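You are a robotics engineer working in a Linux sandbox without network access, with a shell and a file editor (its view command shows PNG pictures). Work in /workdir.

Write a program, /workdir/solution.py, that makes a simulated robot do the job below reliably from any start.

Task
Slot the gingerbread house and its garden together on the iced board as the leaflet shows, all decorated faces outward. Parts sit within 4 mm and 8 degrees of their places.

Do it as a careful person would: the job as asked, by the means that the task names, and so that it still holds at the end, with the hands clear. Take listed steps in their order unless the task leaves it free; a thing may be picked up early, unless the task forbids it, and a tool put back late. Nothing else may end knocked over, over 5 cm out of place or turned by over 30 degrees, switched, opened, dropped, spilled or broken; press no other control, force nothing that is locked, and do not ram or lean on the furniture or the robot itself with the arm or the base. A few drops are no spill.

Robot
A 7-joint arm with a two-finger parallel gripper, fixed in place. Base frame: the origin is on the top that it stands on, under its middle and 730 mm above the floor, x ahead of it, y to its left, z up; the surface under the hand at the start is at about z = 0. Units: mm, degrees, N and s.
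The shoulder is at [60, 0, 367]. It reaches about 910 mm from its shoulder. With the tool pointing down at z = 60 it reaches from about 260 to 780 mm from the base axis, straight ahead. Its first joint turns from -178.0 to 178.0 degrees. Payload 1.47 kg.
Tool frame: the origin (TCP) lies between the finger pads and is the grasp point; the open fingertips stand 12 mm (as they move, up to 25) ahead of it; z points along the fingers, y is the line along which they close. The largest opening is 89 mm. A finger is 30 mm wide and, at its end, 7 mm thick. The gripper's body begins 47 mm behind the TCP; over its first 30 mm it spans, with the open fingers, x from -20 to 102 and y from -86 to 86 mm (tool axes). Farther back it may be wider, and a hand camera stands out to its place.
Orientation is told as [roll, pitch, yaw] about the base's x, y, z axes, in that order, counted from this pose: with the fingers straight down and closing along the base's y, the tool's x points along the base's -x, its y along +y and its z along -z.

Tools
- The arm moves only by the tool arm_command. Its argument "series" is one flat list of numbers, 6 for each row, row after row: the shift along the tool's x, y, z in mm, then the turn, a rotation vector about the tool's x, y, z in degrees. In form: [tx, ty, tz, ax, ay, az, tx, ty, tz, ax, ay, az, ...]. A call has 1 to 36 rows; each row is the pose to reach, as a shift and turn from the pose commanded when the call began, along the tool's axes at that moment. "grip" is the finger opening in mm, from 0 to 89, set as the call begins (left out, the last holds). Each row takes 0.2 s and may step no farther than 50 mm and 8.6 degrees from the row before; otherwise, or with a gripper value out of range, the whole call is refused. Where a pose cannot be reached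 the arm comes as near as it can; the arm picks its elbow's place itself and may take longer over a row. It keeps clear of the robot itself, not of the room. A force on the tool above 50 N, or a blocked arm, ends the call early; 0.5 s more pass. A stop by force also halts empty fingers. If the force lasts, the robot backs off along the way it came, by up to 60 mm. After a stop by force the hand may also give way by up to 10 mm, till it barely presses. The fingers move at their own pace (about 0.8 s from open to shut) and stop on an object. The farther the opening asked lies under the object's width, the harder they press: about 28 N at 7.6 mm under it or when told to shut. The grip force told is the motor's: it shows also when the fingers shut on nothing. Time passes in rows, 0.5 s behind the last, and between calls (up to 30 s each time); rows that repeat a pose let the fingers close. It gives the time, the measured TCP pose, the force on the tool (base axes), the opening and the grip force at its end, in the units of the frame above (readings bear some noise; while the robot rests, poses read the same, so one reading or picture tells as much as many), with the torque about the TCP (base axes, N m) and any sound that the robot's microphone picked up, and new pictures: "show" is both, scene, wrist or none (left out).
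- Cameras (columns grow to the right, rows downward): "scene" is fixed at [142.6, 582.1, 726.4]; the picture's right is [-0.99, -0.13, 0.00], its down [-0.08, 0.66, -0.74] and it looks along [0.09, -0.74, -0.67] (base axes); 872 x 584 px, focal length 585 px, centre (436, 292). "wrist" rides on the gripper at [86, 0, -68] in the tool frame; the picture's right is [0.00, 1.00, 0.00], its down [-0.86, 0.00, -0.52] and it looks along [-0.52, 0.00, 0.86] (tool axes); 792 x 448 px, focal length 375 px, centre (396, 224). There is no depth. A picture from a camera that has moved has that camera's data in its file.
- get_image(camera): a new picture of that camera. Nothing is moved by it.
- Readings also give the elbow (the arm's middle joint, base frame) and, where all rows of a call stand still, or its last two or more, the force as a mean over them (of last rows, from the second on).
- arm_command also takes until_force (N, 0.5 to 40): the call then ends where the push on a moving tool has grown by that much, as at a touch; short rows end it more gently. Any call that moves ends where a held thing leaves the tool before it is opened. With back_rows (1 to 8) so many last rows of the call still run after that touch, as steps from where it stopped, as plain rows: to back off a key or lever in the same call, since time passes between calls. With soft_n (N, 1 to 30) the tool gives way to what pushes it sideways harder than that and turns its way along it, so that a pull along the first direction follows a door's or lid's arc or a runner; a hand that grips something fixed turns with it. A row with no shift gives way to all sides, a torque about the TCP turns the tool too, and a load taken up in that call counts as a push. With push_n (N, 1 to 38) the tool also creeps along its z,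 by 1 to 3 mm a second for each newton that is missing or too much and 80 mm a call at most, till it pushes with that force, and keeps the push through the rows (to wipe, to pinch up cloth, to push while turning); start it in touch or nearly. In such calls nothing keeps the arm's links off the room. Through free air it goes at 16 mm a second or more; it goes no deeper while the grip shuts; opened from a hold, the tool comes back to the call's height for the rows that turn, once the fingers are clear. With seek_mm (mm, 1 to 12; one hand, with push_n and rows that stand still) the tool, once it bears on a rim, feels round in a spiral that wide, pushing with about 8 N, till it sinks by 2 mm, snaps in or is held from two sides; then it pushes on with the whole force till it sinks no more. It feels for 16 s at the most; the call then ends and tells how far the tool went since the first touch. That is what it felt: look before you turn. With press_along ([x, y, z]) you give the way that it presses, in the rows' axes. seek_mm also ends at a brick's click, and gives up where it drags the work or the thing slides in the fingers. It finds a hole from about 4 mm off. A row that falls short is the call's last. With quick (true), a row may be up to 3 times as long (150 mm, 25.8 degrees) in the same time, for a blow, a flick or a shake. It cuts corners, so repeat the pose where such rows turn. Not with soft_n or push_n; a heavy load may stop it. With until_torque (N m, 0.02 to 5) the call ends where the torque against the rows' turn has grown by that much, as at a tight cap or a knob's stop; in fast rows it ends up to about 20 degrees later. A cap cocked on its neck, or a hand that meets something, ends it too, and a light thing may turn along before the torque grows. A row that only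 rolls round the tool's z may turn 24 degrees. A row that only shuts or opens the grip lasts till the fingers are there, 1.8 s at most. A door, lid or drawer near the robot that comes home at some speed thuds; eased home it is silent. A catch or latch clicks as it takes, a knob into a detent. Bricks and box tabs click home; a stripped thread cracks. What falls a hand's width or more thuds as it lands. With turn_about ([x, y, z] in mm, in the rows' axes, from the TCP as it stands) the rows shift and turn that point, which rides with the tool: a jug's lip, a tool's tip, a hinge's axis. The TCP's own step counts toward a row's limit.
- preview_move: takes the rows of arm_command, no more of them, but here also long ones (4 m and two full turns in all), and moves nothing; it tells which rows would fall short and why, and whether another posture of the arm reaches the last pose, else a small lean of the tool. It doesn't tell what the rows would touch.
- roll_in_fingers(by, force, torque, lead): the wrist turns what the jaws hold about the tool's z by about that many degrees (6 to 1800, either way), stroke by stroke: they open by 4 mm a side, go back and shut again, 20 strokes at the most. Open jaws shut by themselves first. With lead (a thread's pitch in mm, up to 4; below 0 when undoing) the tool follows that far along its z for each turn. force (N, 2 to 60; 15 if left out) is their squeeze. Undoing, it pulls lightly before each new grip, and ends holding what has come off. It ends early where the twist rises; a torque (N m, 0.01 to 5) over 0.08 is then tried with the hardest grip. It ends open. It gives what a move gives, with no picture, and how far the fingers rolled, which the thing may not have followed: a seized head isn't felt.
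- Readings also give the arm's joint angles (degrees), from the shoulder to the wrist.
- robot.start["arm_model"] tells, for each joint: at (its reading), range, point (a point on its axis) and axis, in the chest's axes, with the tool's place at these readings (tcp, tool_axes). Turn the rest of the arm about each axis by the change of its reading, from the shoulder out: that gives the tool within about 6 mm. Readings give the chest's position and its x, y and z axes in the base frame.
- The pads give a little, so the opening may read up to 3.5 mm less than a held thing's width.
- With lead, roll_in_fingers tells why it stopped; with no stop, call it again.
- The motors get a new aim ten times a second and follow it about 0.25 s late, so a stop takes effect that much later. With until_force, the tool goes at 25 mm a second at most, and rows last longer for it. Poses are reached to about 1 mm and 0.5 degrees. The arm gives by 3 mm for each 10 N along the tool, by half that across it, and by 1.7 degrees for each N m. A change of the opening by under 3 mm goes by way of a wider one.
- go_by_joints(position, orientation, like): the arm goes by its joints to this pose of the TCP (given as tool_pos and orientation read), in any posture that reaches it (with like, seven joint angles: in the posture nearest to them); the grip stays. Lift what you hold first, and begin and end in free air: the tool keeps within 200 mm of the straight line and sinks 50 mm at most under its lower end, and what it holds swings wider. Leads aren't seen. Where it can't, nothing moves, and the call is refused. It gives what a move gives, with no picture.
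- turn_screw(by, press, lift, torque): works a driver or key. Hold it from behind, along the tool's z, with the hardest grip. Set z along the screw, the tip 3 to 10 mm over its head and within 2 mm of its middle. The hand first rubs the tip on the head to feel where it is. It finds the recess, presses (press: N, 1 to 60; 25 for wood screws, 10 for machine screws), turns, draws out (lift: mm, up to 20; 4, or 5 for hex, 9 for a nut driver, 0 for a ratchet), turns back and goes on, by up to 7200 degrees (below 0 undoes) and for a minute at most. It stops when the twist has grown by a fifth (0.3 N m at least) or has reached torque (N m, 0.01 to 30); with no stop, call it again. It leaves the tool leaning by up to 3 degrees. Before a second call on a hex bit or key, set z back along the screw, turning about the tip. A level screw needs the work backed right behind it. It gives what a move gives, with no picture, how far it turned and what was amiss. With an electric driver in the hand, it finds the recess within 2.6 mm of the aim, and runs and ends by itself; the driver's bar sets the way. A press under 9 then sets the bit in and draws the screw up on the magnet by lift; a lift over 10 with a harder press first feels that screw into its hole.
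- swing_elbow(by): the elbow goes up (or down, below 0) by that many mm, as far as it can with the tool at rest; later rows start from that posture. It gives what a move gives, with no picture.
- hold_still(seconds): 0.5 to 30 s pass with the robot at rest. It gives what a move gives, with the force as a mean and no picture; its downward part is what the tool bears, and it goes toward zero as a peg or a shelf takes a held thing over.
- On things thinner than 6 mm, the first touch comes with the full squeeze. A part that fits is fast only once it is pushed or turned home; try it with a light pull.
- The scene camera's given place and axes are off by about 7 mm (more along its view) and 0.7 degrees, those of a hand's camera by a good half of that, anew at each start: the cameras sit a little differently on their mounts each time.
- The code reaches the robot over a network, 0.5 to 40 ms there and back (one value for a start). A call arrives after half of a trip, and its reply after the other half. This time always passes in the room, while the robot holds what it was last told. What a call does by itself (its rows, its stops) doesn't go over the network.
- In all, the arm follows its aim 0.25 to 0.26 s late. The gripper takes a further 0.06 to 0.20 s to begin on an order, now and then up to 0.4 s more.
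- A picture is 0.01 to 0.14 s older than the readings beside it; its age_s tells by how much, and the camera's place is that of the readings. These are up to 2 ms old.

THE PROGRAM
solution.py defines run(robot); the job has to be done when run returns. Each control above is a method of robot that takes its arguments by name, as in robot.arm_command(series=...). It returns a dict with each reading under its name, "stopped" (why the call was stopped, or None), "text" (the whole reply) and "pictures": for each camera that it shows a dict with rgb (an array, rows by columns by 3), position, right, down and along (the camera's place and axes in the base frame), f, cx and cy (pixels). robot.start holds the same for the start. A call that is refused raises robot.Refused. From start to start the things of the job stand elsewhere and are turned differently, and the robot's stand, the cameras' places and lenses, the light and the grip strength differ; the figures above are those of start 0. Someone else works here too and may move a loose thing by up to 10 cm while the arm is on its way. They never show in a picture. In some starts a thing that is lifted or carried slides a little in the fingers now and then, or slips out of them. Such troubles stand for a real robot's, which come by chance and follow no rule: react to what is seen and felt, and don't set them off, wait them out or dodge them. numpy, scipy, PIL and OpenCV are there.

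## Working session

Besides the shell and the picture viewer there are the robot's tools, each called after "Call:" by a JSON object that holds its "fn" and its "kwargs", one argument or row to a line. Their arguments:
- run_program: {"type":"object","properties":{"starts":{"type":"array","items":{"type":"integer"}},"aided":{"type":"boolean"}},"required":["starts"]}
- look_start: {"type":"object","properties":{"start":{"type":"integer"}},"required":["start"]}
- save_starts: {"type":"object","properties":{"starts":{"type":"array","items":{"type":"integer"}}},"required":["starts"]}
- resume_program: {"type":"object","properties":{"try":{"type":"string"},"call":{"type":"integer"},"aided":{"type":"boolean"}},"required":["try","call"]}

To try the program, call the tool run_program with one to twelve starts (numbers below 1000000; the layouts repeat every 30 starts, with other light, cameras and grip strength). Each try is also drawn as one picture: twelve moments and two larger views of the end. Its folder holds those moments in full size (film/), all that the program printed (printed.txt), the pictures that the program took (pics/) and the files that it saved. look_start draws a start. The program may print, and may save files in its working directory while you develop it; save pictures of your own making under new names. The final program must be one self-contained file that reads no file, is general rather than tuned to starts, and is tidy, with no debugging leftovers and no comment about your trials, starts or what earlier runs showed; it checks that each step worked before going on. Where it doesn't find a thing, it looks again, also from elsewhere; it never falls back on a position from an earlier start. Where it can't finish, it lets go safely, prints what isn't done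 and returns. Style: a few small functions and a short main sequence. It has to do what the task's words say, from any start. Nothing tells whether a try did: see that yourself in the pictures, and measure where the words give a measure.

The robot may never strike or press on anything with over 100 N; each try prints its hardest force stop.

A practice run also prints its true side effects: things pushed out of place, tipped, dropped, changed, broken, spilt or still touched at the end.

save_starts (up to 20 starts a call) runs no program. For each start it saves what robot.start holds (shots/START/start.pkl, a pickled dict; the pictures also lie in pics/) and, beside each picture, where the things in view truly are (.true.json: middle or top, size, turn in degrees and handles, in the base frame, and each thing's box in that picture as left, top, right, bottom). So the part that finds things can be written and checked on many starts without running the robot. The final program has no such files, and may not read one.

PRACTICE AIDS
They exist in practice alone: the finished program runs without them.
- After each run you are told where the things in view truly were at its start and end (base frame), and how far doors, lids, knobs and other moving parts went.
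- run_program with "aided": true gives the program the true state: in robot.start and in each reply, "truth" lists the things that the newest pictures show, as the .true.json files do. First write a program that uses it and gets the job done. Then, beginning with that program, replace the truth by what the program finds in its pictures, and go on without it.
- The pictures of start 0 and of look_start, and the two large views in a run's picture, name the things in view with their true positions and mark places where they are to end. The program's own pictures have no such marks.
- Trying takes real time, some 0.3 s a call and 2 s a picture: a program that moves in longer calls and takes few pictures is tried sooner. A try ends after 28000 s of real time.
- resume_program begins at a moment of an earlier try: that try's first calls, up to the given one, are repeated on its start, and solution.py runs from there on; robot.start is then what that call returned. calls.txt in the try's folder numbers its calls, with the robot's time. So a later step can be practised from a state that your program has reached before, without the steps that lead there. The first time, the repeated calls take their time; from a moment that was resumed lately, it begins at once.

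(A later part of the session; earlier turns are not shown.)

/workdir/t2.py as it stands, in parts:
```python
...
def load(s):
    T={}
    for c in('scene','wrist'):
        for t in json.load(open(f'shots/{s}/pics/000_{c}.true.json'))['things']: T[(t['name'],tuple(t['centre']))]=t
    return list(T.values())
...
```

Call:
{"fn": "run_program", "kwargs": {
  "starts": [9,13,17,14,7,26,16,21],
  "aided": true
}}

```text
start 9: the program crashed; ended at 58 s after 47 calls; force stops 0; side effects: none; picture: runs/015_start9/film.png
truly, at the start (base frame, mm): iced board middle [445.0, -168.0, 10.0], turned 137.0 degrees; ridge biscuit middle [244.0, 142.0, 36.0], turned 116.0 degrees; door gable middle [652.0, -374.0, 63.0], turned 127.0 degrees; window gable middle [621.0, -397.0, 63.0], turned 127.0 degrees; chimney biscuit middle [337.0, 281.0, 36.0], turned 116.0 degrees; gingerbread man middle [368.0, 107.0, 44.0], turned 116.0 degrees; snowman biscuit middle [331.0, 184.0, 45.0], turned 116.0 degrees; wall biscuit middle [777.0, -280.0, 43.0], turned 127.0 degrees; roof biscuit middle [715.0, -327.0, 56.0], turned 127.0 degrees; forked tree biscuit middle [294.0, 260.0, 47.0], turned 116.0 degrees; pointed tree biscuit middle [324.0, 86.0, 51.0], turned 116.0 degrees; fence biscuit middle [411.0, 128.0, 30.0], turned 116.0 degrees; wall biscuit middle [746.0, -303.0, 43.0], turned 127.0 degrees; roof biscuit middle [683.0, -350.0, 56.0], turned 127.0 degrees; forked tree biscuit middle [250.0, 239.0, 47.0], turned 116.0 degrees; pointed tree biscuit middle [287.0, 163.0, 51.0], turned 116.0 degrees
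truly, at the end (base frame, mm): iced board middle [445.0, -168.0, 10.0], turned 137.0 degrees; ridge biscuit middle [244.0, 142.0, 36.0], turned 116.0 degrees; door gable middle [652.0, -374.0, 63.0], turned 127.0 degrees; window gable middle [621.0, -397.0, 63.0], turned 127.0 degrees; chimney biscuit middle [337.0, 281.0, 36.0], turned 116.0 degrees; gingerbread man middle [368.0, 107.0, 44.0], turned 116.0 degrees; snowman biscuit middle [331.0, 184.0, 45.0], turned 116.0 degrees; wall biscuit middle [777.0, -280.0, 43.0], turned 127.0 degrees; roof biscuit middle [715.0, -327.0, 56.0], turned 127.0 degrees; forked tree biscuit middle [294.0, 260.0, 47.0], turned 116.0 degrees; pointed tree biscuit middle [324.0, 86.0, 51.0], turned 116.0 degrees; fence biscuit middle [411.0, 128.0, 30.0], turned 116.0 degrees; wall biscuit middle [746.0, -303.0, 43.0], turned 127.0 degrees; roof biscuit middle [683.0, -350.0, 56.0], turned 127.0 degrees; forked tree biscuit middle [250.0, 239.0, 47.0], turned 116.0 degrees; pointed tree biscuit middle [287.0, 163.0, 51.0], turned 116.0 degrees
Traceback (most recent call last):
  File "solution.py", line 195, in run
    arm.swing_to(shifted(t,[0,0,330-z])); arm.move(t); snap(k); arm.move(shifted(t,[0,0,330-z]))
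    ~~~~~~~~~~~~^^^^^^^^^^^^^^^^^^^^^^^^
  File "solution.py", line 142, in swing_to
    self.note(self.robot.go_by_joints(position=target[:3, 3].tolist(), orientation=angles.tolist(),
              ~~~~~~~~~~~~~~~~~~~~~~~^^^^^^^^^^^^^^^^^^^^^^^^^^^^^^^^^^^^^^^^^^^^^^^^^^^^^^^^^^^^^^
Refused: it found no way there; nothing moved

start 13: the program crashed; ended at 74 s after 57 calls; force stops 0; side effects: none; picture: runs/015_start13/film.png
truly, at the start (base frame, mm): iced board middle [500.0, 93.0, 10.0], turned -135.0 degrees; ridge biscuit middle [313.0, -160.0, 36.0], turned -110.0 degrees; door gable middle [717.0, 332.0, 63.0], turned -116.0 degrees; window gable middle [752.0, 315.0, 63.0], turned -116.0 degrees; chimney biscuit middle [148.0, -189.0, 36.0], turned -110.0 degrees; gingerbread man middle [253.0, -47.0, 44.0], turned -110.0 degrees; snowman biscuit middle [223.0, -126.0, 45.0], turned -110.0 degrees; wall biscuit middle [576.0, 400.0, 43.0], turned -116.0 degrees; roof biscuit middle [647.0, 366.0, 56.0], turned -116.0 degrees; forked tree biscuit middle [193.0, -206.0, 47.0], turned -110.0 degrees; pointed tree biscuit middle [298.0, -63.0, 51.0], turned -110.0 degrees; fence biscuit middle [208.0, -30.0, 30.0], turned -110.0 degrees; wall biscuit middle [611.0, 383.0, 43.0], turned -116.0 degrees; roof biscuit middle [682.0, 349.0, 56.0], turned -116.0 degrees; forked tree biscuit middle [238.0, -223.0, 47.0], turned -110.0 degrees; pointed tree biscuit middle [268.0, -143.0, 51.0], turned -110.0 degrees
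truly, at the end (base frame, mm): iced board middle [500.0, 93.0, 10.0], turned -135.0 degrees; ridge biscuit middle [313.0, -160.0, 36.0], turned -110.0 degrees; door gable middle [717.0, 332.0, 63.0], turned -116.0 degrees; window gable middle [752.0, 315.0, 63.0], turned -116.0 degrees; gingerbread man middle [253.0, -47.0, 44.0], turned -110.0 degrees; wall biscuit middle [576.0, 400.0, 43.0], turned -116.0 degrees; roof biscuit middle [647.0, 366.0, 56.0], turned -116.0 degrees; pointed tree biscuit middle [298.0, -63.0, 51.0], turned -110.0 degrees; fence biscuit middle [208.0, -30.0, 30.0], turned -110.0 degrees; wall biscuit middle [611.0, 383.0, 43.0], turned -116.0 degrees; roof biscuit middle [682.0, 349.0, 56.0], turned -116.0 degrees; forked tree biscuit middle [238.0, -223.0, 47.0], turned -110.0 degrees; large biscuit holder middle [664.0, 357.0, 9.0], turned -116.0 degrees; white pillar middle [763.0, 520.0, 60.0], turned -135.0 degrees; white pillar middle [802.0, 480.0, 60.0], turned -135.0 degrees; white pillar middle [845.0, 523.0, 60.0], turned -135.0 degrees
Traceback (most recent call last):
  File "solution.py", line 195, in run
    arm.swing_to(shifted(t,[0,0,330-z])); arm.move(t); snap(k); arm.move(shifted(t,[0,0,330-z]))
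    ~~~~~~~~~~~~^^^^^^^^^^^^^^^^^^^^^^^^
  File "solution.py", line 142, in swing_to
    self.note(self.robot.go_by_joints(position=target[:3, 3].tolist(), orientation=angles.tolist(),
              ~~~~~~~~~~~~~~~~~~~~~~~^^^^^^^^^^^^^^^^^^^^^^^^^^^^^^^^^^^^^^^^^^^^^^^^^^^^^^^^^^^^^^
Refused: it found no way there; nothing moved

start 17: the program ran to its end; ended at 119 s after 81 calls; force stops 0; side effects: none; picture: runs/015_start17/film.png
truly, at the start (base frame, mm): iced board middle [405.0, 73.0, 10.0], turned -139.0 degrees; ridge biscuit middle [287.0, -291.0, 36.0], turned -119.0 degrees; door gable middle [689.0, 231.0, 63.0], turned -135.0 degrees; window gable middle [717.0, 203.0, 63.0], turned -135.0 degrees; chimney biscuit middle [120.0, -295.0, 36.0], turned -119.0 degrees; gingerbread man middle [245.0, -170.0, 44.0], turned -119.0 degrees; snowman biscuit middle [203.0, -244.0, 45.0], turned -119.0 degrees; wall biscuit middle [579.0, 342.0, 43.0], turned -135.0 degrees; roof biscuit middle [634.0, 286.0, 56.0], turned -135.0 degrees; forked tree biscuit middle [162.0, -318.0, 47.0], turned -119.0 degrees; pointed tree biscuit middle [287.0, -194.0, 51.0], turned -119.0 degrees; fence biscuit middle [203.0, -146.0, 30.0], turned -119.0 degrees; wall biscuit middle [607.0, 314.0, 43.0], turned -135.0 degrees; roof biscuit middle [662.0, 259.0, 56.0], turned -135.0 degrees; forked tree biscuit middle [203.0, -342.0, 47.0], turned -119.0 degrees; pointed tree biscuit middle [245.0, -268.0, 51.0], turned -119.0 degrees
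truly, at the end (base frame, mm): iced board middle [405.0, 73.0, 10.0], turned -139.0 degrees; ridge biscuit middle [287.0, -291.0, 36.0], turned -119.0 degrees; door gable middle [689.0, 231.0, 63.0], turned -135.0 degrees; window gable middle [717.0, 203.0, 63.0], turned -135.0 degrees; chimney biscuit middle [120.0, -295.0, 36.0], turned -119.0 degrees; gingerbread man middle [245.0, -170.0, 44.0], turned -119.0 degrees; snowman biscuit middle [203.0, -244.0, 45.0], turned -119.0 degrees; wall biscuit middle [579.0, 342.0, 43.0], turned -135.0 degrees; roof biscuit middle [634.0, 286.0, 56.0], turned -135.0 degrees; forked tree biscuit middle [162.0, -318.0, 47.0], turned -119.0 degrees; pointed tree biscuit middle [287.0, -194.0, 51.0], turned -119.0 degrees; fence biscuit middle [203.0, -146.0, 30.0], turned -119.0 degrees; wall biscuit middle [607.0, 314.0, 43.0], turned -135.0 degrees; roof biscuit middle [662.0, 259.0, 56.0], turned -135.0 degrees; forked tree biscuit middle [203.0, -342.0, 47.0], turned -119.0 degrees; pointed tree biscuit middle [245.0, -268.0, 51.0], turned -119.0 degrees
start z 307.2 19

start 14: the program ran to its end; ended at 96 s after 61 calls; force stops 0; side effects: none; picture: runs/015_start14/film.png
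truly, at the start (base frame, mm): iced board middle [241.0, 220.0, 10.0], turned -91.0 degrees; ridge biscuit middle [395.0, -92.0, 36.0], turned -90.0 degrees; door gable middle [386.0, 526.0, 63.0], turned -98.0 degrees; window gable middle [425.0, 520.0, 63.0], turned -98.0 degrees; chimney biscuit middle [250.0, -176.0, 36.0], turned -90.0 degrees; gingerbread man middle [299.0, -7.0, 44.0], turned -90.0 degrees; snowman biscuit middle [299.0, -92.0, 45.0], turned -90.0 degrees; wall biscuit middle [232.0, 548.0, 43.0], turned -98.0 degrees; roof biscuit middle [309.0, 537.0, 56.0], turned -98.0 degrees; forked tree biscuit middle [298.0, -177.0, 47.0], turned -90.0 degrees; pointed tree biscuit middle [347.0, -7.0, 51.0], turned -90.0 degrees; fence biscuit middle [251.0, -6.0, 30.0], turned -90.0 degrees; wall biscuit middle [270.0, 542.0, 43.0], turned -98.0 degrees; roof biscuit middle [347.0, 531.0, 56.0], turned -98.0 degrees; forked tree biscuit middle [346.0, -177.0, 47.0], turned -90.0 degrees; pointed tree biscuit middle [347.0, -92.0, 51.0], turned -90.0 degrees
truly, at the end (base frame, mm): iced board middle [241.0, 220.0, 10.0], turned -91.0 degrees; ridge biscuit middle [395.0, -92.0, 36.0], turned -90.0 degrees; door gable middle [386.0, 526.0, 63.0], turned -98.0 degrees; window gable middle [425.0, 520.0, 63.0], turned -98.0 degrees; chimney biscuit middle [250.0, -176.0, 36.0], turned -90.0 degrees; gingerbread man middle [299.0, -7.0, 44.0], turned -90.0 degrees; snowman biscuit middle [299.0, -92.0, 45.0], turned -90.0 degrees; wall biscuit middle [232.0, 548.0, 43.0], turned -98.0 degrees; roof biscuit middle [309.0, 537.0, 56.0], turned -98.0 degrees; forked tree biscuit middle [298.0, -177.0, 47.0], turned -90.0 degrees; pointed tree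 biscuit middle [347.0, -7.0, 51.0], turned -90.0 degrees; fence biscuit middle [251.0, -6.0, 30.0], turned -90.0 degrees; wall biscuit middle [270.0, 542.0, 43.0], turned -98.0 degrees; roof biscuit middle [347.0, 531.0, 56.0], turned -98.0 degrees; forked tree biscuit middle [346.0, -177.0, 47.0], turned -90.0 degrees; pointed tree biscuit middle [347.0, -92.0, 51.0], turned -90.0 degrees
start z 315.3 13

start 7: the program ran to its end; ended at 87 s after 66 calls; force stops 0; side effects: none; picture: runs/015_start7/film.png
truly, at the start (base frame, mm): iced board middle [262.0, 235.0, 10.0], turned -98.0 degrees; ridge biscuit middle [324.0, -82.0, 36.0], turned -67.0 degrees; door gable middle [282.0, 534.0, 63.0], turned -103.0 degrees; window gable middle [320.0, 525.0, 63.0], turned -103.0 degrees; chimney biscuit middle [224.0, -217.0, 36.0], turned -67.0 degrees; gingerbread man middle [203.0, -41.0, 44.0], turned -67.0 degrees; snowman biscuit middle [236.0, -120.0, 45.0], turned -67.0 degrees; wall biscuit middle [130.0, 570.0, 43.0], turned -103.0 degrees; roof biscuit middle [206.0, 552.0, 56.0], turned -103.0 degrees; forked tree biscuit middle [269.0, -198.0, 47.0], turned -67.0 degrees; pointed tree biscuit middle [247.0, -23.0, 51.0], turned -67.0 degrees; wall biscuit middle [168.0, 561.0, 43.0], turned -103.0 degrees; roof biscuit middle [244.0, 543.0, 56.0], turned -103.0 degrees; forked tree biscuit middle [313.0, -179.0, 47.0], turned -67.0 degrees; pointed tree biscuit middle [280.0, -101.0, 51.0], turned -67.0 degrees; fence biscuit middle [192.0, -138.0, 30.0], turned -67.0 degrees
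truly, at the end (base frame, mm): iced board middle [262.0, 235.0, 10.0], turned -98.0 degrees; ridge biscuit middle [324.0, -82.0, 36.0], turned -67.0 degrees; door gable middle [282.0, 534.0, 63.0], turned -103.0 degrees; window gable middle [320.0, 525.0, 63.0], turned -103.0 degrees; chimney biscuit middle [224.0, -217.0, 36.0], turned -67.0 degrees; gingerbread man middle [203.0, -41.0, 44.0], turned -67.0 degrees; snowman biscuit middle [236.0, -120.0, 45.0], turned -67.0 degrees; wall biscuit middle [130.0, 570.0, 43.0], turned -103.0 degrees; roof biscuit middle [206.0, 552.0, 56.0], turned -103.0 degrees; forked tree biscuit middle [269.0, -198.0, 47.0], turned -67.0 degrees; pointed tree biscuit middle [247.0, -23.0, 51.0], turned -67.0 degrees; fence biscuit middle [159.0, -60.0, 30.0], turned -67.0 degrees; wall biscuit middle [168.0, 561.0, 43.0], turned -103.0 degrees; roof biscuit middle [244.0, 543.0, 56.0], turned -103.0 degrees; forked tree biscuit middle [313.0, -179.0, 47.0], turned -67.0 degrees; pointed tree biscuit middle [280.0, -101.0, 51.0], turned -67.0 degrees
start z 304.8 16

start 26: the program ran to its end; ended at 90 s after 66 calls; force stops 0; side effects: none; picture: runs/015_start26/film.png
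truly, at the start (base frame, mm): iced board middle [291.0, -261.0, 10.0], turned -86.0 degrees; ridge biscuit middle [285.0, -595.0, 36.0], turned -74.0 degrees; door gable middle [387.0, 64.0, 63.0], turned -86.0 degrees; window gable middle [425.0, 67.0, 63.0], turned -86.0 degrees; chimney biscuit middle [170.0, -716.0, 36.0], turned -74.0 degrees; gingerbread man middle [170.0, -540.0, 44.0], turned -74.0 degrees; snowman biscuit middle [193.0, -621.0, 45.0], turned -74.0 degrees; wall biscuit middle [231.0, 53.0, 43.0], turned -86.0 degrees; roof biscuit middle [309.0, 59.0, 56.0], turned -86.0 degrees; forked tree biscuit middle [216.0, -703.0, 47.0], turned -74.0 degrees; pointed tree biscuit middle [216.0, -527.0, 51.0], turned -74.0 degrees; fence biscuit middle [123.0, -553.0, 30.0], turned -74.0 degrees; wall biscuit middle [270.0, 56.0, 43.0], turned -86.0 degrees; roof biscuit middle [348.0, 61.0, 56.0], turned -86.0 degrees; forked tree biscuit middle [262.0, -690.0, 47.0], turned -74.0 degrees; pointed tree biscuit middle [239.0, -608.0, 51.0], turned -74.0 degrees
truly, at the end (base frame, mm): iced board middle [291.0, -261.0, 10.0], turned -86.0 degrees; ridge biscuit middle [285.0, -595.0, 36.0], turned -74.0 degrees; door gable middle [387.0, 64.0, 63.0], turned -86.0 degrees; window gable middle [425.0, 67.0, 63.0], turned -86.0 degrees; chimney biscuit middle [170.0, -716.0, 36.0], turned -74.0 degrees; gingerbread man middle [170.0, -540.0, 44.0], turned -74.0 degrees; snowman biscuit middle [193.0, -621.0, 45.0], turned -74.0 degrees; wall biscuit middle [231.0, 53.0, 43.0], turned -86.0 degrees; roof biscuit middle [309.0, 59.0, 56.0], turned -86.0 degrees; forked tree biscuit middle [216.0, -703.0, 47.0], turned -74.0 degrees; pointed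 tree biscuit middle [216.0, -527.0, 51.0], turned -74.0 degrees; fence biscuit middle [123.0, -553.0, 30.0], turned -74.0 degrees; wall biscuit middle [270.0, 56.0, 43.0], turned -86.0 degrees; roof biscuit middle [348.0, 61.0, 56.0], turned -86.0 degrees; forked tree biscuit middle [262.0, -690.0, 47.0], turned -74.0 degrees; pointed tree biscuit middle [239.0, -608.0, 51.0], turned -74.0 degrees
start z 248.8 16

start 16: the program ran to its end; ended at 99 s after 61 calls; force stops 0; side effects: none; picture: runs/015_start16/film.png
truly, at the start (base frame, mm): iced board middle [292.0, 47.0, 10.0], turned -88.0 degrees; ridge biscuit middle [230.0, -322.0, 36.0], turned -104.0 degrees; door gable middle [249.0, 325.0, 63.0], turned -95.0 degrees; window gable middle [288.0, 322.0, 63.0], turned -95.0 degrees; chimney biscuit middle [70.0, -371.0, 36.0], turned -104.0 degrees; gingerbread man middle [157.0, -217.0, 44.0], turned -104.0 degrees; snowman biscuit middle [137.0, -299.0, 45.0], turned -104.0 degrees; roof biscuit middle [172.0, 332.0, 56.0], turned -95.0 degrees; forked tree biscuit middle [117.0, -382.0, 47.0], turned -104.0 degrees; pointed tree biscuit middle [204.0, -228.0, 51.0], turned -104.0 degrees; fence biscuit middle [110.0, -205.0, 30.0], turned -104.0 degrees; roof biscuit middle [211.0, 328.0, 56.0], turned -95.0 degrees; forked tree biscuit middle [163.0, -393.0, 47.0], turned -104.0 degrees; pointed tree biscuit middle [183.0, -311.0, 51.0], turned -104.0 degrees; fence biscuit middle [90.0, -288.0, 30.0], turned -104.0 degrees; gingerbread house leaflet middle [560.0, -52.0, 133.0], turned -89.0 degrees
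truly, at the end (base frame, mm): iced board middle [292.0, 47.0, 10.0], turned -88.0 degrees; ridge biscuit middle [230.0, -322.0, 36.0], turned -104.0 degrees; door gable middle [249.0, 325.0, 63.0], turned -95.0 degrees; window gable middle [288.0, 322.0, 63.0], turned -95.0 degrees; chimney biscuit middle [70.0, -371.0, 36.0], turned -104.0 degrees; gingerbread man middle [157.0, -217.0, 44.0], turned -104.0 degrees; snowman biscuit middle [137.0, -299.0, 45.0], turned -104.0 degrees; roof biscuit middle [172.0, 332.0, 56.0], turned -95.0 degrees; forked tree biscuit middle [117.0, -382.0, 47.0], turned -104.0 degrees; pointed tree biscuit middle [204.0, -228.0, 51.0], turned -104.0 degrees; fence biscuit middle [110.0, -205.0, 30.0], turned -104.0 degrees; roof biscuit middle [211.0, 328.0, 56.0], turned -95.0 degrees; forked tree biscuit middle [163.0, -393.0, 47.0], turned -104.0 degrees; pointed tree biscuit middle [183.0, -311.0, 51.0], turned -104.0 degrees; fence biscuit middle [90.0, -288.0, 30.0], turned -104.0 degrees; small biscuit holder middle [160.0, -305.0, 9.0], turned -104.0 degrees
start z 317.9 13

start 21: the program ran to its end; ended at 107 s after 66 calls; force stops 0; side effects: none; picture: runs/015_start21/film.png
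truly, at the start (base frame, mm): iced board middle [263.0, -123.0, 10.0], turned -86.0 degrees; ridge biscuit middle [380.0, -481.0, 36.0], turned -92.0 degrees; door gable middle [398.0, 158.0, 63.0], turned -94.0 degrees; window gable middle [437.0, 155.0, 63.0], turned -94.0 degrees; chimney biscuit middle [232.0, -560.0, 36.0], turned -92.0 degrees; gingerbread man middle [287.0, -392.0, 44.0], turned -92.0 degrees; snowman biscuit middle [284.0, -477.0, 45.0], turned -92.0 degrees; wall biscuit middle [243.0, 170.0, 43.0], turned -94.0 degrees; roof biscuit middle [321.0, 164.0, 56.0], turned -94.0 degrees; forked tree biscuit middle [280.0, -562.0, 47.0], turned -92.0 degrees; pointed tree biscuit middle [335.0, -394.0, 51.0], turned -92.0 degrees; fence biscuit middle [239.0, -390.0, 30.0], turned -92.0 degrees; wall biscuit middle [282.0, 167.0, 43.0], turned -94.0 degrees; roof biscuit middle [359.0, 161.0, 56.0], turned -94.0 degrees; forked tree biscuit middle [328.0, -564.0, 47.0], turned -92.0 degrees; pointed tree biscuit middle [332.0, -479.0, 51.0], turned -92.0 degrees
truly, at the end (base frame, mm): iced board middle [263.0, -123.0, 10.0], turned -86.0 degrees; ridge biscuit middle [380.0, -481.0, 36.0], turned -92.0 degrees; door gable middle [398.0, 158.0, 63.0], turned -94.0 degrees; window gable middle [437.0, 155.0, 63.0], turned -94.0 degrees; chimney biscuit middle [232.0, -560.0, 36.0], turned -92.0 degrees; gingerbread man middle [287.0, -392.0, 44.0], turned -92.0 degrees; snowman biscuit middle [284.0, -477.0, 45.0], turned -92.0 degrees; wall biscuit middle [243.0, 170.0, 43.0], turned -94.0 degrees; roof biscuit middle [321.0, 164.0, 56.0], turned -94.0 degrees; forked tree biscuit middle [280.0, -562.0, 47.0], turned -92.0 degrees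; pointed tree biscuit middle [335.0, -394.0, 51.0], turned -92.0 degrees; fence biscuit middle [239.0, -390.0, 30.0], turned -92.0 degrees; wall biscuit middle [282.0, 167.0, 43.0], turned -94.0 degrees; roof biscuit middle [359.0, 161.0, 56.0], turned -94.0 degrees; forked tree biscuit middle [328.0, -564.0, 47.0], turned -92.0 degrees; pointed tree biscuit middle [332.0, -479.0, 51.0], turned -92.0 degrees
start z 336.8 14
```

```bash
cd /workdir; ls; ls src runs; cat src/a_model.py; cat src/c_arm.py; cat src/collect.py
```

```text
head0.py
head1.py
kin.py
lay.py
lay2.py
lib0.py
pics
runs
shots
solution.py
src
start0
t1.py
t2.py
t3.py
v
runs:
003_start0
004_start0
005_start0
006_start0
007_start0
007_start7
007_start9
008_start17
009_start17
010_start13
010_start17
011_start17
011_start47
012_start107
012_start137
012_start167
012_start17
012_start77
013_start17
014_start17
015_start13
015_start14
015_start16
015_start17
015_start21
015_start26
015_start7
015_start9

src:
a_model.py
c_arm.py
collect.py
"""Slots the gingerbread house and its garden together on the iced board.

Lengths are in mm and angles in degrees. A pose is a 4 x 4 matrix.
"""
from dataclasses import dataclass

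import cv2
import numpy as np
from scipy.optimize import least_squares
from scipy.spatial.transform import Rotation

inv = np.linalg.inv
norm = np.linalg.norm


# ---------------------------------------------------------------- geometry

def pose(x=0.0, y=0.0, z=0.0, roll=0.0, pitch=0.0, yaw=0.0):
    m = np.eye(4)
    m[:3, :3] = Rotation.from_euler("xyz", [roll, pitch, yaw], degrees=True).as_matrix()
    m[:3, 3] = x, y, z
    return m


def apply(m, points):
    return np.asarray(points, float) @ m[:3, :3].T + m[:3, 3]


def to_twist(m):
    """Shift and rotation vector of a pose."""
    return np.r_[m[:3, 3], Rotation.from_matrix(m[:3, :3]).as_rotvec(degrees=True)]


def from_twist(twist):
    m = np.eye(4)
    m[:3, :3] = Rotation.from_rotvec(twist[3:], degrees=True).as_matrix()
    m[:3, 3] = twist[:3]
    return m


def shifted(m, shift):
    """The pose moved along the base axes."""
    return pose(*shift) @ m


def heading(vector):
    return np.degrees(np.arctan2(vector[1], vector[0]))


# ---------------------------------------------------------------- the kit

GREY, WOOD, BISCUIT, UNKNOWN = range(4)
THICKNESS = 8.0
BOARD_TOP, RACK_TOP = 19.0, 18.0


def mirrored(*half):
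    return np.array(list(half) + [(-x, z) for x, z in reversed(half)], float)


def tab(half_width):
    return (half_width - 1.5, 0), (half_width, 1.5), (half_width, 11)


def notches(depth):
    return (39.3, 0), (40.8, 1.5), (40.8, depth), (49.8, depth), (49.8, 1.5), (51.3, 0)


# A biscuit's frame: x across it, z up from its lowest point, the decorated face toward -y.
WALL = mirrored(*tab(30), (65, 11), (65, 71), (51.3, 71), (49.8, 69.5), (49.8, 41), (40.8, 41),
                (40.8, 69.5), (39.3, 71))
GABLE = mirrored(*notches(30), (65, 0), (65, 55), (43, 77), (50, 84.5), (50, 88), (38.5, 99.5),
                 (35, 99.5), (28, 92), (6, 114), (4.5, 112.5), (4.5, 102))
RIDGE = mirrored(*notches(12), (75, 0), (75, 60), (6, 60), (4.5, 58.5), (4.5, 52))
ROOF = mirrored((75, 0), (75, 100))
CHIMNEY = mirrored((4.5, 24), (4.5, 12.5), (17, 0), (18, 0), (18, 51), (21, 51), (21, 60))
FORKED = mirrored(*tab(15), (28, 11), (28, 15), (16, 39.5), (22.5, 39.5), (22.5, 41), (12, 64),
                  (17, 64), (17, 66), (11.5, 78), (9, 79), (6, 79), (4.5, 77.5), (4.5, 45.5))
POINTED = mirrored((4.5, 36), (4.5, 1.5), (6, 0), (28, 0), (28, 4), (16, 28.5), (22.5, 28.5),
                   (22.5, 30), (12, 53), (16.5, 53), (16.5, 55), (2, 90))
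FENCE = mirrored(*tab(20), (30, 11), (30, 37), (23, 46), (15.3, 37), (7.6, 46), (0.1, 37))
MAN = mirrored(*tab(12), (15, 12), (16.5, 17), (15, 23), (12, 27), (12, 31), (10, 31), (10, 42),
               (20, 44), (25, 47), (25.5, 51), (23, 55), (17, 56.5), (7, 56), (10, 59),
               (11.5, 65), (10, 71), (6, 75), (2, 76))
SNOWMAN = mirrored(*tab(12), (14, 11), (18, 17), (20, 24), (18, 33), (14, 39), (9, 43), (12, 48),
                   (13, 54), (11, 60), (10, 62), (14.5, 62), (14.5, 66), (9.5, 66), (9.5, 78))


# ---------------------------------------------------------------- the arm

SHOULDER = np.array([60.0, 0.0, 367.0])
FINGERS_DOWN = pose(pitch=180)


def tool_pose(reply):
    return pose(*reply["tool_pos"], *reply["orientation"]) @ FINGERS_DOWN


def around_base(azimuth, radius, z, yaw=180.0, pitch=0.0):
    """A tool pose given about the arm's first axis; at yaw 180 the camera is on the outside."""
    return (pose(*SHOULDER[:2], yaw=azimuth) @ pose(radius, 0, z, pitch=pitch, yaw=yaw)
            @ FINGERS_DOWN)


def polar(tool):
    """Azimuth, radius, height and yaw of a tool pose, as around_base takes them."""
    offset = tool[:3, 3] - SHOULDER
    azimuth = heading(offset)
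    return azimuth, norm(offset[:2]), tool[2, 3], (heading(tool[:3, 1]) - 90 - azimuth) % 360


def line(start, end, step):
    """Poses along the straight way from start (left out) to end."""
    twist = to_twist(inv(start) @ end)
    count = int(max(1, np.ceil(norm(twist[:3]) / step), np.ceil(norm(twist[3:]) / 7)))
    return [start @ from_twist(twist * (i + 1) / count) for i in range(count)]


class Arm:
    def __init__(self, robot):
        self.robot = robot
        self.note(robot.start)

    def note(self, reply):
        self.reply, self.at = reply, tool_pose(reply)
        return reply

    def follow(self, path, **options):
        """Runs along the poses; tells whether it got through without a stop."""
        for first in range(0, len(path), 36):
            rows = [to_twist(inv(self.at) @ p) for p in path[first:first + 36]]
            if self.note(self.robot.arm_command(series=np.ravel(rows).tolist(), **options))["stopped"]:
                return False
        return True

    def move(self, target, step=30.0, **options):
        return self.follow(line(self.at, target, step) + [target] * 2, **options)

    def swing_to(self, target):
        azimuth, _, _, yaw = polar(target)
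        angles = Rotation.from_matrix((target @ FINGERS_DOWN)[:3, :3]).as_euler("xyz", degrees=True)
        self.note(self.robot.go_by_joints(position=target[:3, 3].tolist(), orientation=angles.tolist(),
                                          like=[azimuth, 0, 0, 120, 0, 60, 180 - yaw]))

    def grip(self, opening):
        return self.note(self.robot.arm_command(series=[0.0] * 6, grip=opening))
import pickle
def run(robot):
    arm=Arm(robot); L=[]; T={}
    def snap(tag,cam='wrist'):
        arm.note(robot.hold_still(seconds=.5))
        r=robot.get_image(camera=cam); L.append(dict(tag=tag,pic=r['pictures'][cam],at=arm.at,grip=arm.reply['grip_width'],q=arm.reply['joint angles']))
        for t in r['truth']: T[(t['name'],tuple(t['centre']))]=t
    for t in robot.start['truth']: T[(t['name'],tuple(t['centre']))]=t
    z0=arm.at[2,3]
    if z0<400: arm.move(shifted(arm.at,[0,0,400-z0]))
    az0=polar(arm.at)[0]
    for az in sorted((-55,0,55),key=lambda a:a*np.sign(-az0)):
        arm.swing_to(around_base(az,346,445,pitch=22)); snap('survey')
    TT=list(T.values()); b=[t for t in TT if t['name']=='iced board'][0]
    F={'board':pose(*b['centre'][:2],yaw=b['yaw'])}
    for k,lay,ref in (('big',BIG,'door gable'),('small',SMALL,'ridge biscuit')):
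        o,yaw=fit(TT,lay,ref); F[k]=pose(*o,yaw=yaw)
    az,r,_,_=polar(F['board']); r=max(r,270)
    for yaw,rr,z,p in ((90,r,270,15),(180,r+10,250,15),(270,r,270,15)):
        arm.swing_to(around_base(az,rr,330,yaw,p)); arm.move(around_base(az,rr,z,yaw,p)); snap('cal'); arm.move(around_base(az,rr,330,yaw,p))
    arm.grip(14)
    if polar(F['board'])[1]>300:
        arm.swing_to(around_base(az,r,330))
        for x,y in ((-110,-80),(-110,40),(0,40),(0,-80),(110,-80),(110,40)):
            arm.move(F['board']@pose(x,y-90,130,pitch=25,yaw=270)@FINGERS_DOWN); snap('close')
        arm.move(shifted(arm.at,[0,0,200]))
    for k,x,y,z in (('big',0,-117,185),('big',0,0,185),('small',0,0,160),('small',0,-96,160)):
        for s in (0,180):
            t=F[k]@pose(x,y,z,yaw=s)@FINGERS_DOWN
            if polar(t)[1]<230 or not 15<polar(t)[3]<345: continue
            arm.swing_to(shifted(t,[0,0,330-z])); arm.move(t); snap(k); arm.move(shifted(t,[0,0,330-z]))
    pickle.dump((L,F,TT),open('log.pkl','wb')); print('start z',z0,len(L))
```

View /workdir/start0/pics/000_scene.png

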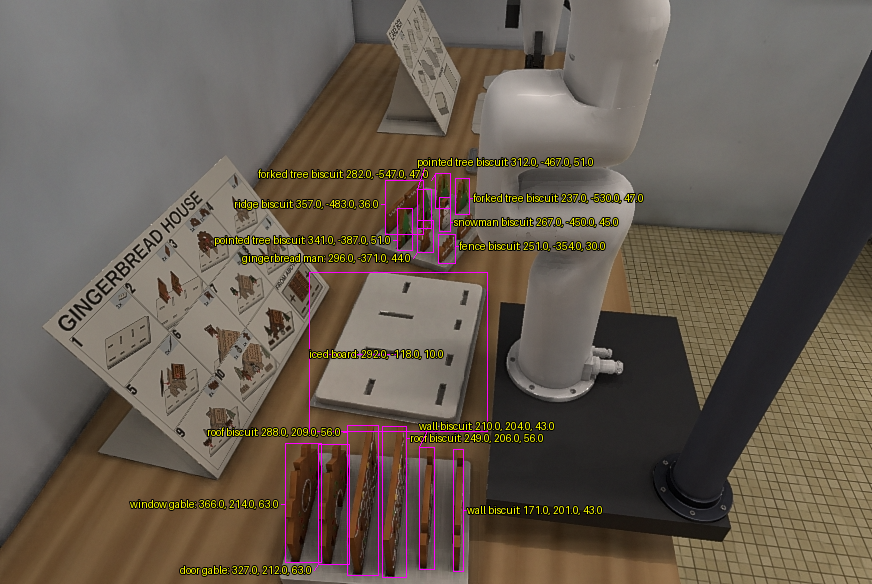

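```bash
cd /workdir; cat lib0.py | head -60; cat lay2.py; cat head1.py; cat > sheet.py <<'E'
import pickle,sys,cv2,numpy as np
def sheet(ims,name,cols=2,scale=1.0):
    ims=[cv2.resize(i,None,fx=scale,fy=scale,interpolation=cv2.INTER_AREA) if scale!=1 else i for i in ims]
    h=max(i.shape[0] for i in ims); w=max(i.shape[1] for i in ims)
    rows=(len(ims)+cols-1)//cols
    S=np.zeros((rows*h,cols*w,3),np.uint8)
    for k,i in enumerate(ims): S[k//cols*h:k//cols*h+i.shape[0],k%cols*w:k%cols*w+i.shape[1]]=i
    cv2.imwrite(name,S[...,::-1])
E
python3 -c "
import pickle,numpy as np
from sheet import sheet
L,F,TT=pickle.load(open('runs/015_start17/log.pkl','rb'))
print([l['tag'] for l in L])
sheet([np.array(l['pic']['rgb']) for l in L[:6]],'v/a.png')
"
```

```text
import numpy as np, cv2
from scipy.spatial.transform import Rotation as Rot
R0=np.diag([-1.,1.,-1.])
def ori2R(o): return Rot.from_euler('xyz',o,degrees=True).as_matrix()@R0
def R2ori(R): return Rot.from_matrix(R@R0.T).as_euler('xyz',degrees=True)
def ray(c,u,v):
    return np.array(c['along'])+np.array(c['right'])*(u-c['cx'])/c['f']+np.array(c['down'])*(v-c['cy'])/c['f']
def hit(c,u,v,z=0):
    d=ray(c,u,v);p=np.array(c['position']);return p+d*(z-p[2])/d[2]
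def proj(c,P):
    d=np.asarray(P,float)-np.array(c['position']);z=d@np.array(c['along'])
    return np.stack([c['cx']+c['f']*(d@np.array(c['right']))/z,c['cy']+c['f']*(d@np.array(c['down']))/z],-1)
from lay import *
def poses(s):
    T=truth(s); b=[t for t in T if t['name']=='iced board'][0]; out={'board':(np.array(b['centre'][:2]+[0.]),b['yaw'])}
    for lay,nm in ((BIG,'big'),(SMALL,'small')):
        for ref in lay:
            if len(lay[ref])==1 and any(t['name']==ref for t in T):
                r=[t for t in T if t['name']==ref][0]; out[nm]=((np.array(r['centre'])-Rz(r['yaw'])@np.r_[lay[ref][0],0])*[1,1,0],r['yaw']); break
    return out
def clear(p,yaw,hx=22,hy=58):
    g=np.array([[a,b,0] for a in np.linspace(-hx,hx,5) for b in np.linspace(-hy,hy,9)])@Rz(yaw).T+p
    d=np.maximum(np.array([-142,-100])-g[:,:2],g[:,:2]-np.array([128,237]))
    return np.where((d<0).all(1),d.max(1),np.linalg.norm(np.maximum(d,0),axis=1)).min()
if __name__=='__main__':
  for s in range(30):
    P=poses(s); out='%2d'%s
    for lay,nm in ((BIG,'big'),(SMALL,'small')):
        o,y=P[nm]
        for n,L in lay.items():
            for l in L:
                p=o+Rz(y)@np.r_[l,0]; r=np.hypot(p[0]-60,p[1]); c=clear(p,y)
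                if c<15 or r<205: out+=' | %s%s (%d,%d) r%d%s'%(n[:5],l,p[0],p[1],r,' C%d'%c if c<15 else '')
    print(out)
BIG={'window gable':[(0,39)],'door gable':[(0,0)],'roof biscuit':[(0,-39),(0,-78)],'wall biscuit':[(0,-117),(0,-156)]}
SMALL={'ridge biscuit':[(0,0)],'pointed tree biscuit':[(-85,-48),(0,-48)],'forked tree biscuit':[(85,-48),(85,-96)],'gingerbread man':[(-85,-96)],'snowman biscuit':[(0,-96)],'fence biscuit':[(0,-144),(-85,-144)],'chimney biscuit':[(85,-144)]}
def fit(T,lay,ref):
    r=[t for t in T if t['name']==ref][0]; o=np.array(r['centre'][:2]); yaw=r['yaw']
    A=[];B=[]
    for t in T:
        if t['name'] in lay:
            l=Rz(-yaw)[:2,:2]@(np.array(t['centre'][:2])-o)
            A.append(min(lay[t['name']],key=lambda q:np.hypot(*(l-q))));B.append(t['centre'][:2])
    A=np.array(A,float);B=np.array(B);a=A-A.mean(0);b=B-B.mean(0)
    yaw=np.degrees(np.arctan2((a[:,0]*b[:,1]-a[:,1]*b[:,0]).sum(),(a*b).sum()))
    return np.r_[B.mean(0)-Rz(yaw)[:2,:2]@A.mean(0),0],yaw
['survey', 'survey', 'survey', 'cal', 'cal', 'cal', 'close', 'close', 'close', 'close', 'close', 'close', 'big', 'big', 'big', 'small', 'small', 'small', 'small']
```

View /workdir/v/a.png

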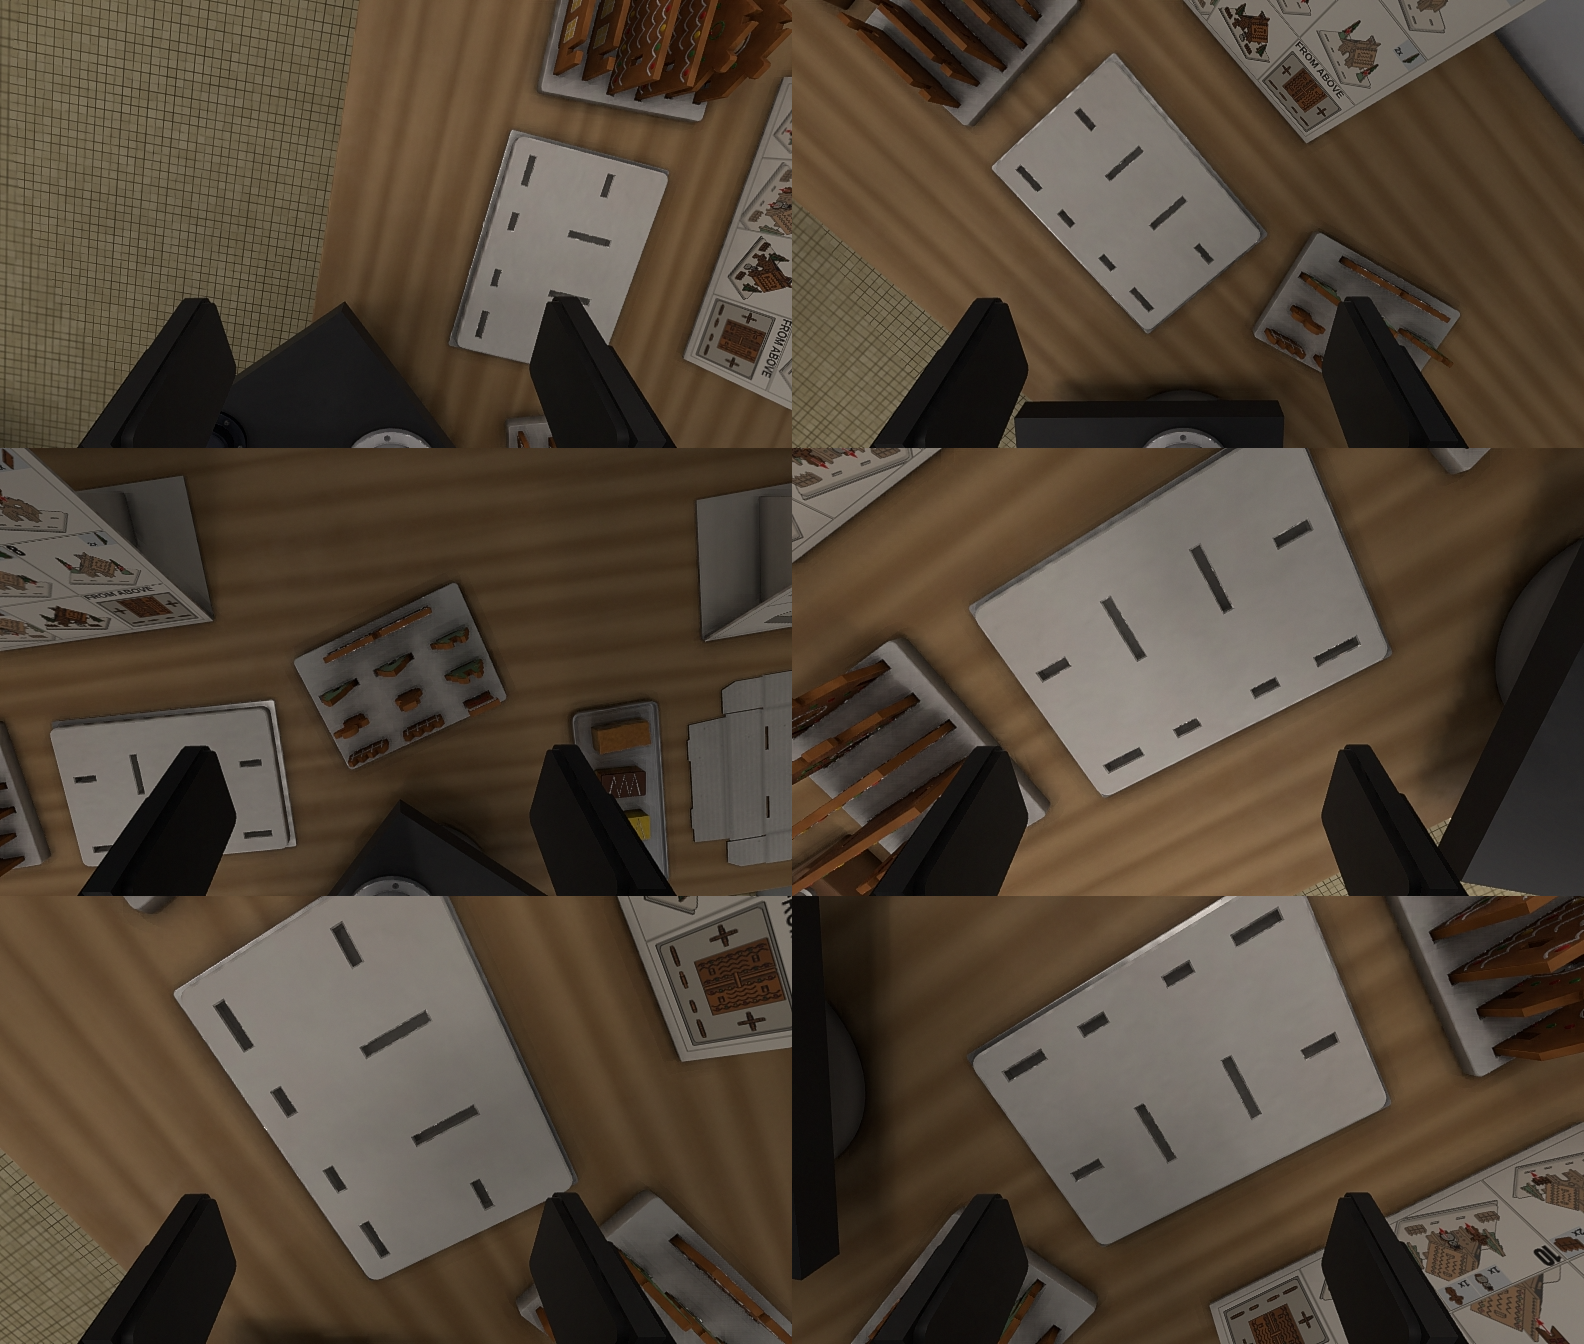

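```bash
cd /workdir; python3 -c "
import pickle,numpy as np
from sheet import sheet
L,F,TT=pickle.load(open('runs/015_start17/log.pkl','rb'))
sheet([np.array(L[i]['pic']['rgb']) for i in (7,9,12,14,15,17)],'v/a.png')
"
```

```text
(no output)
```

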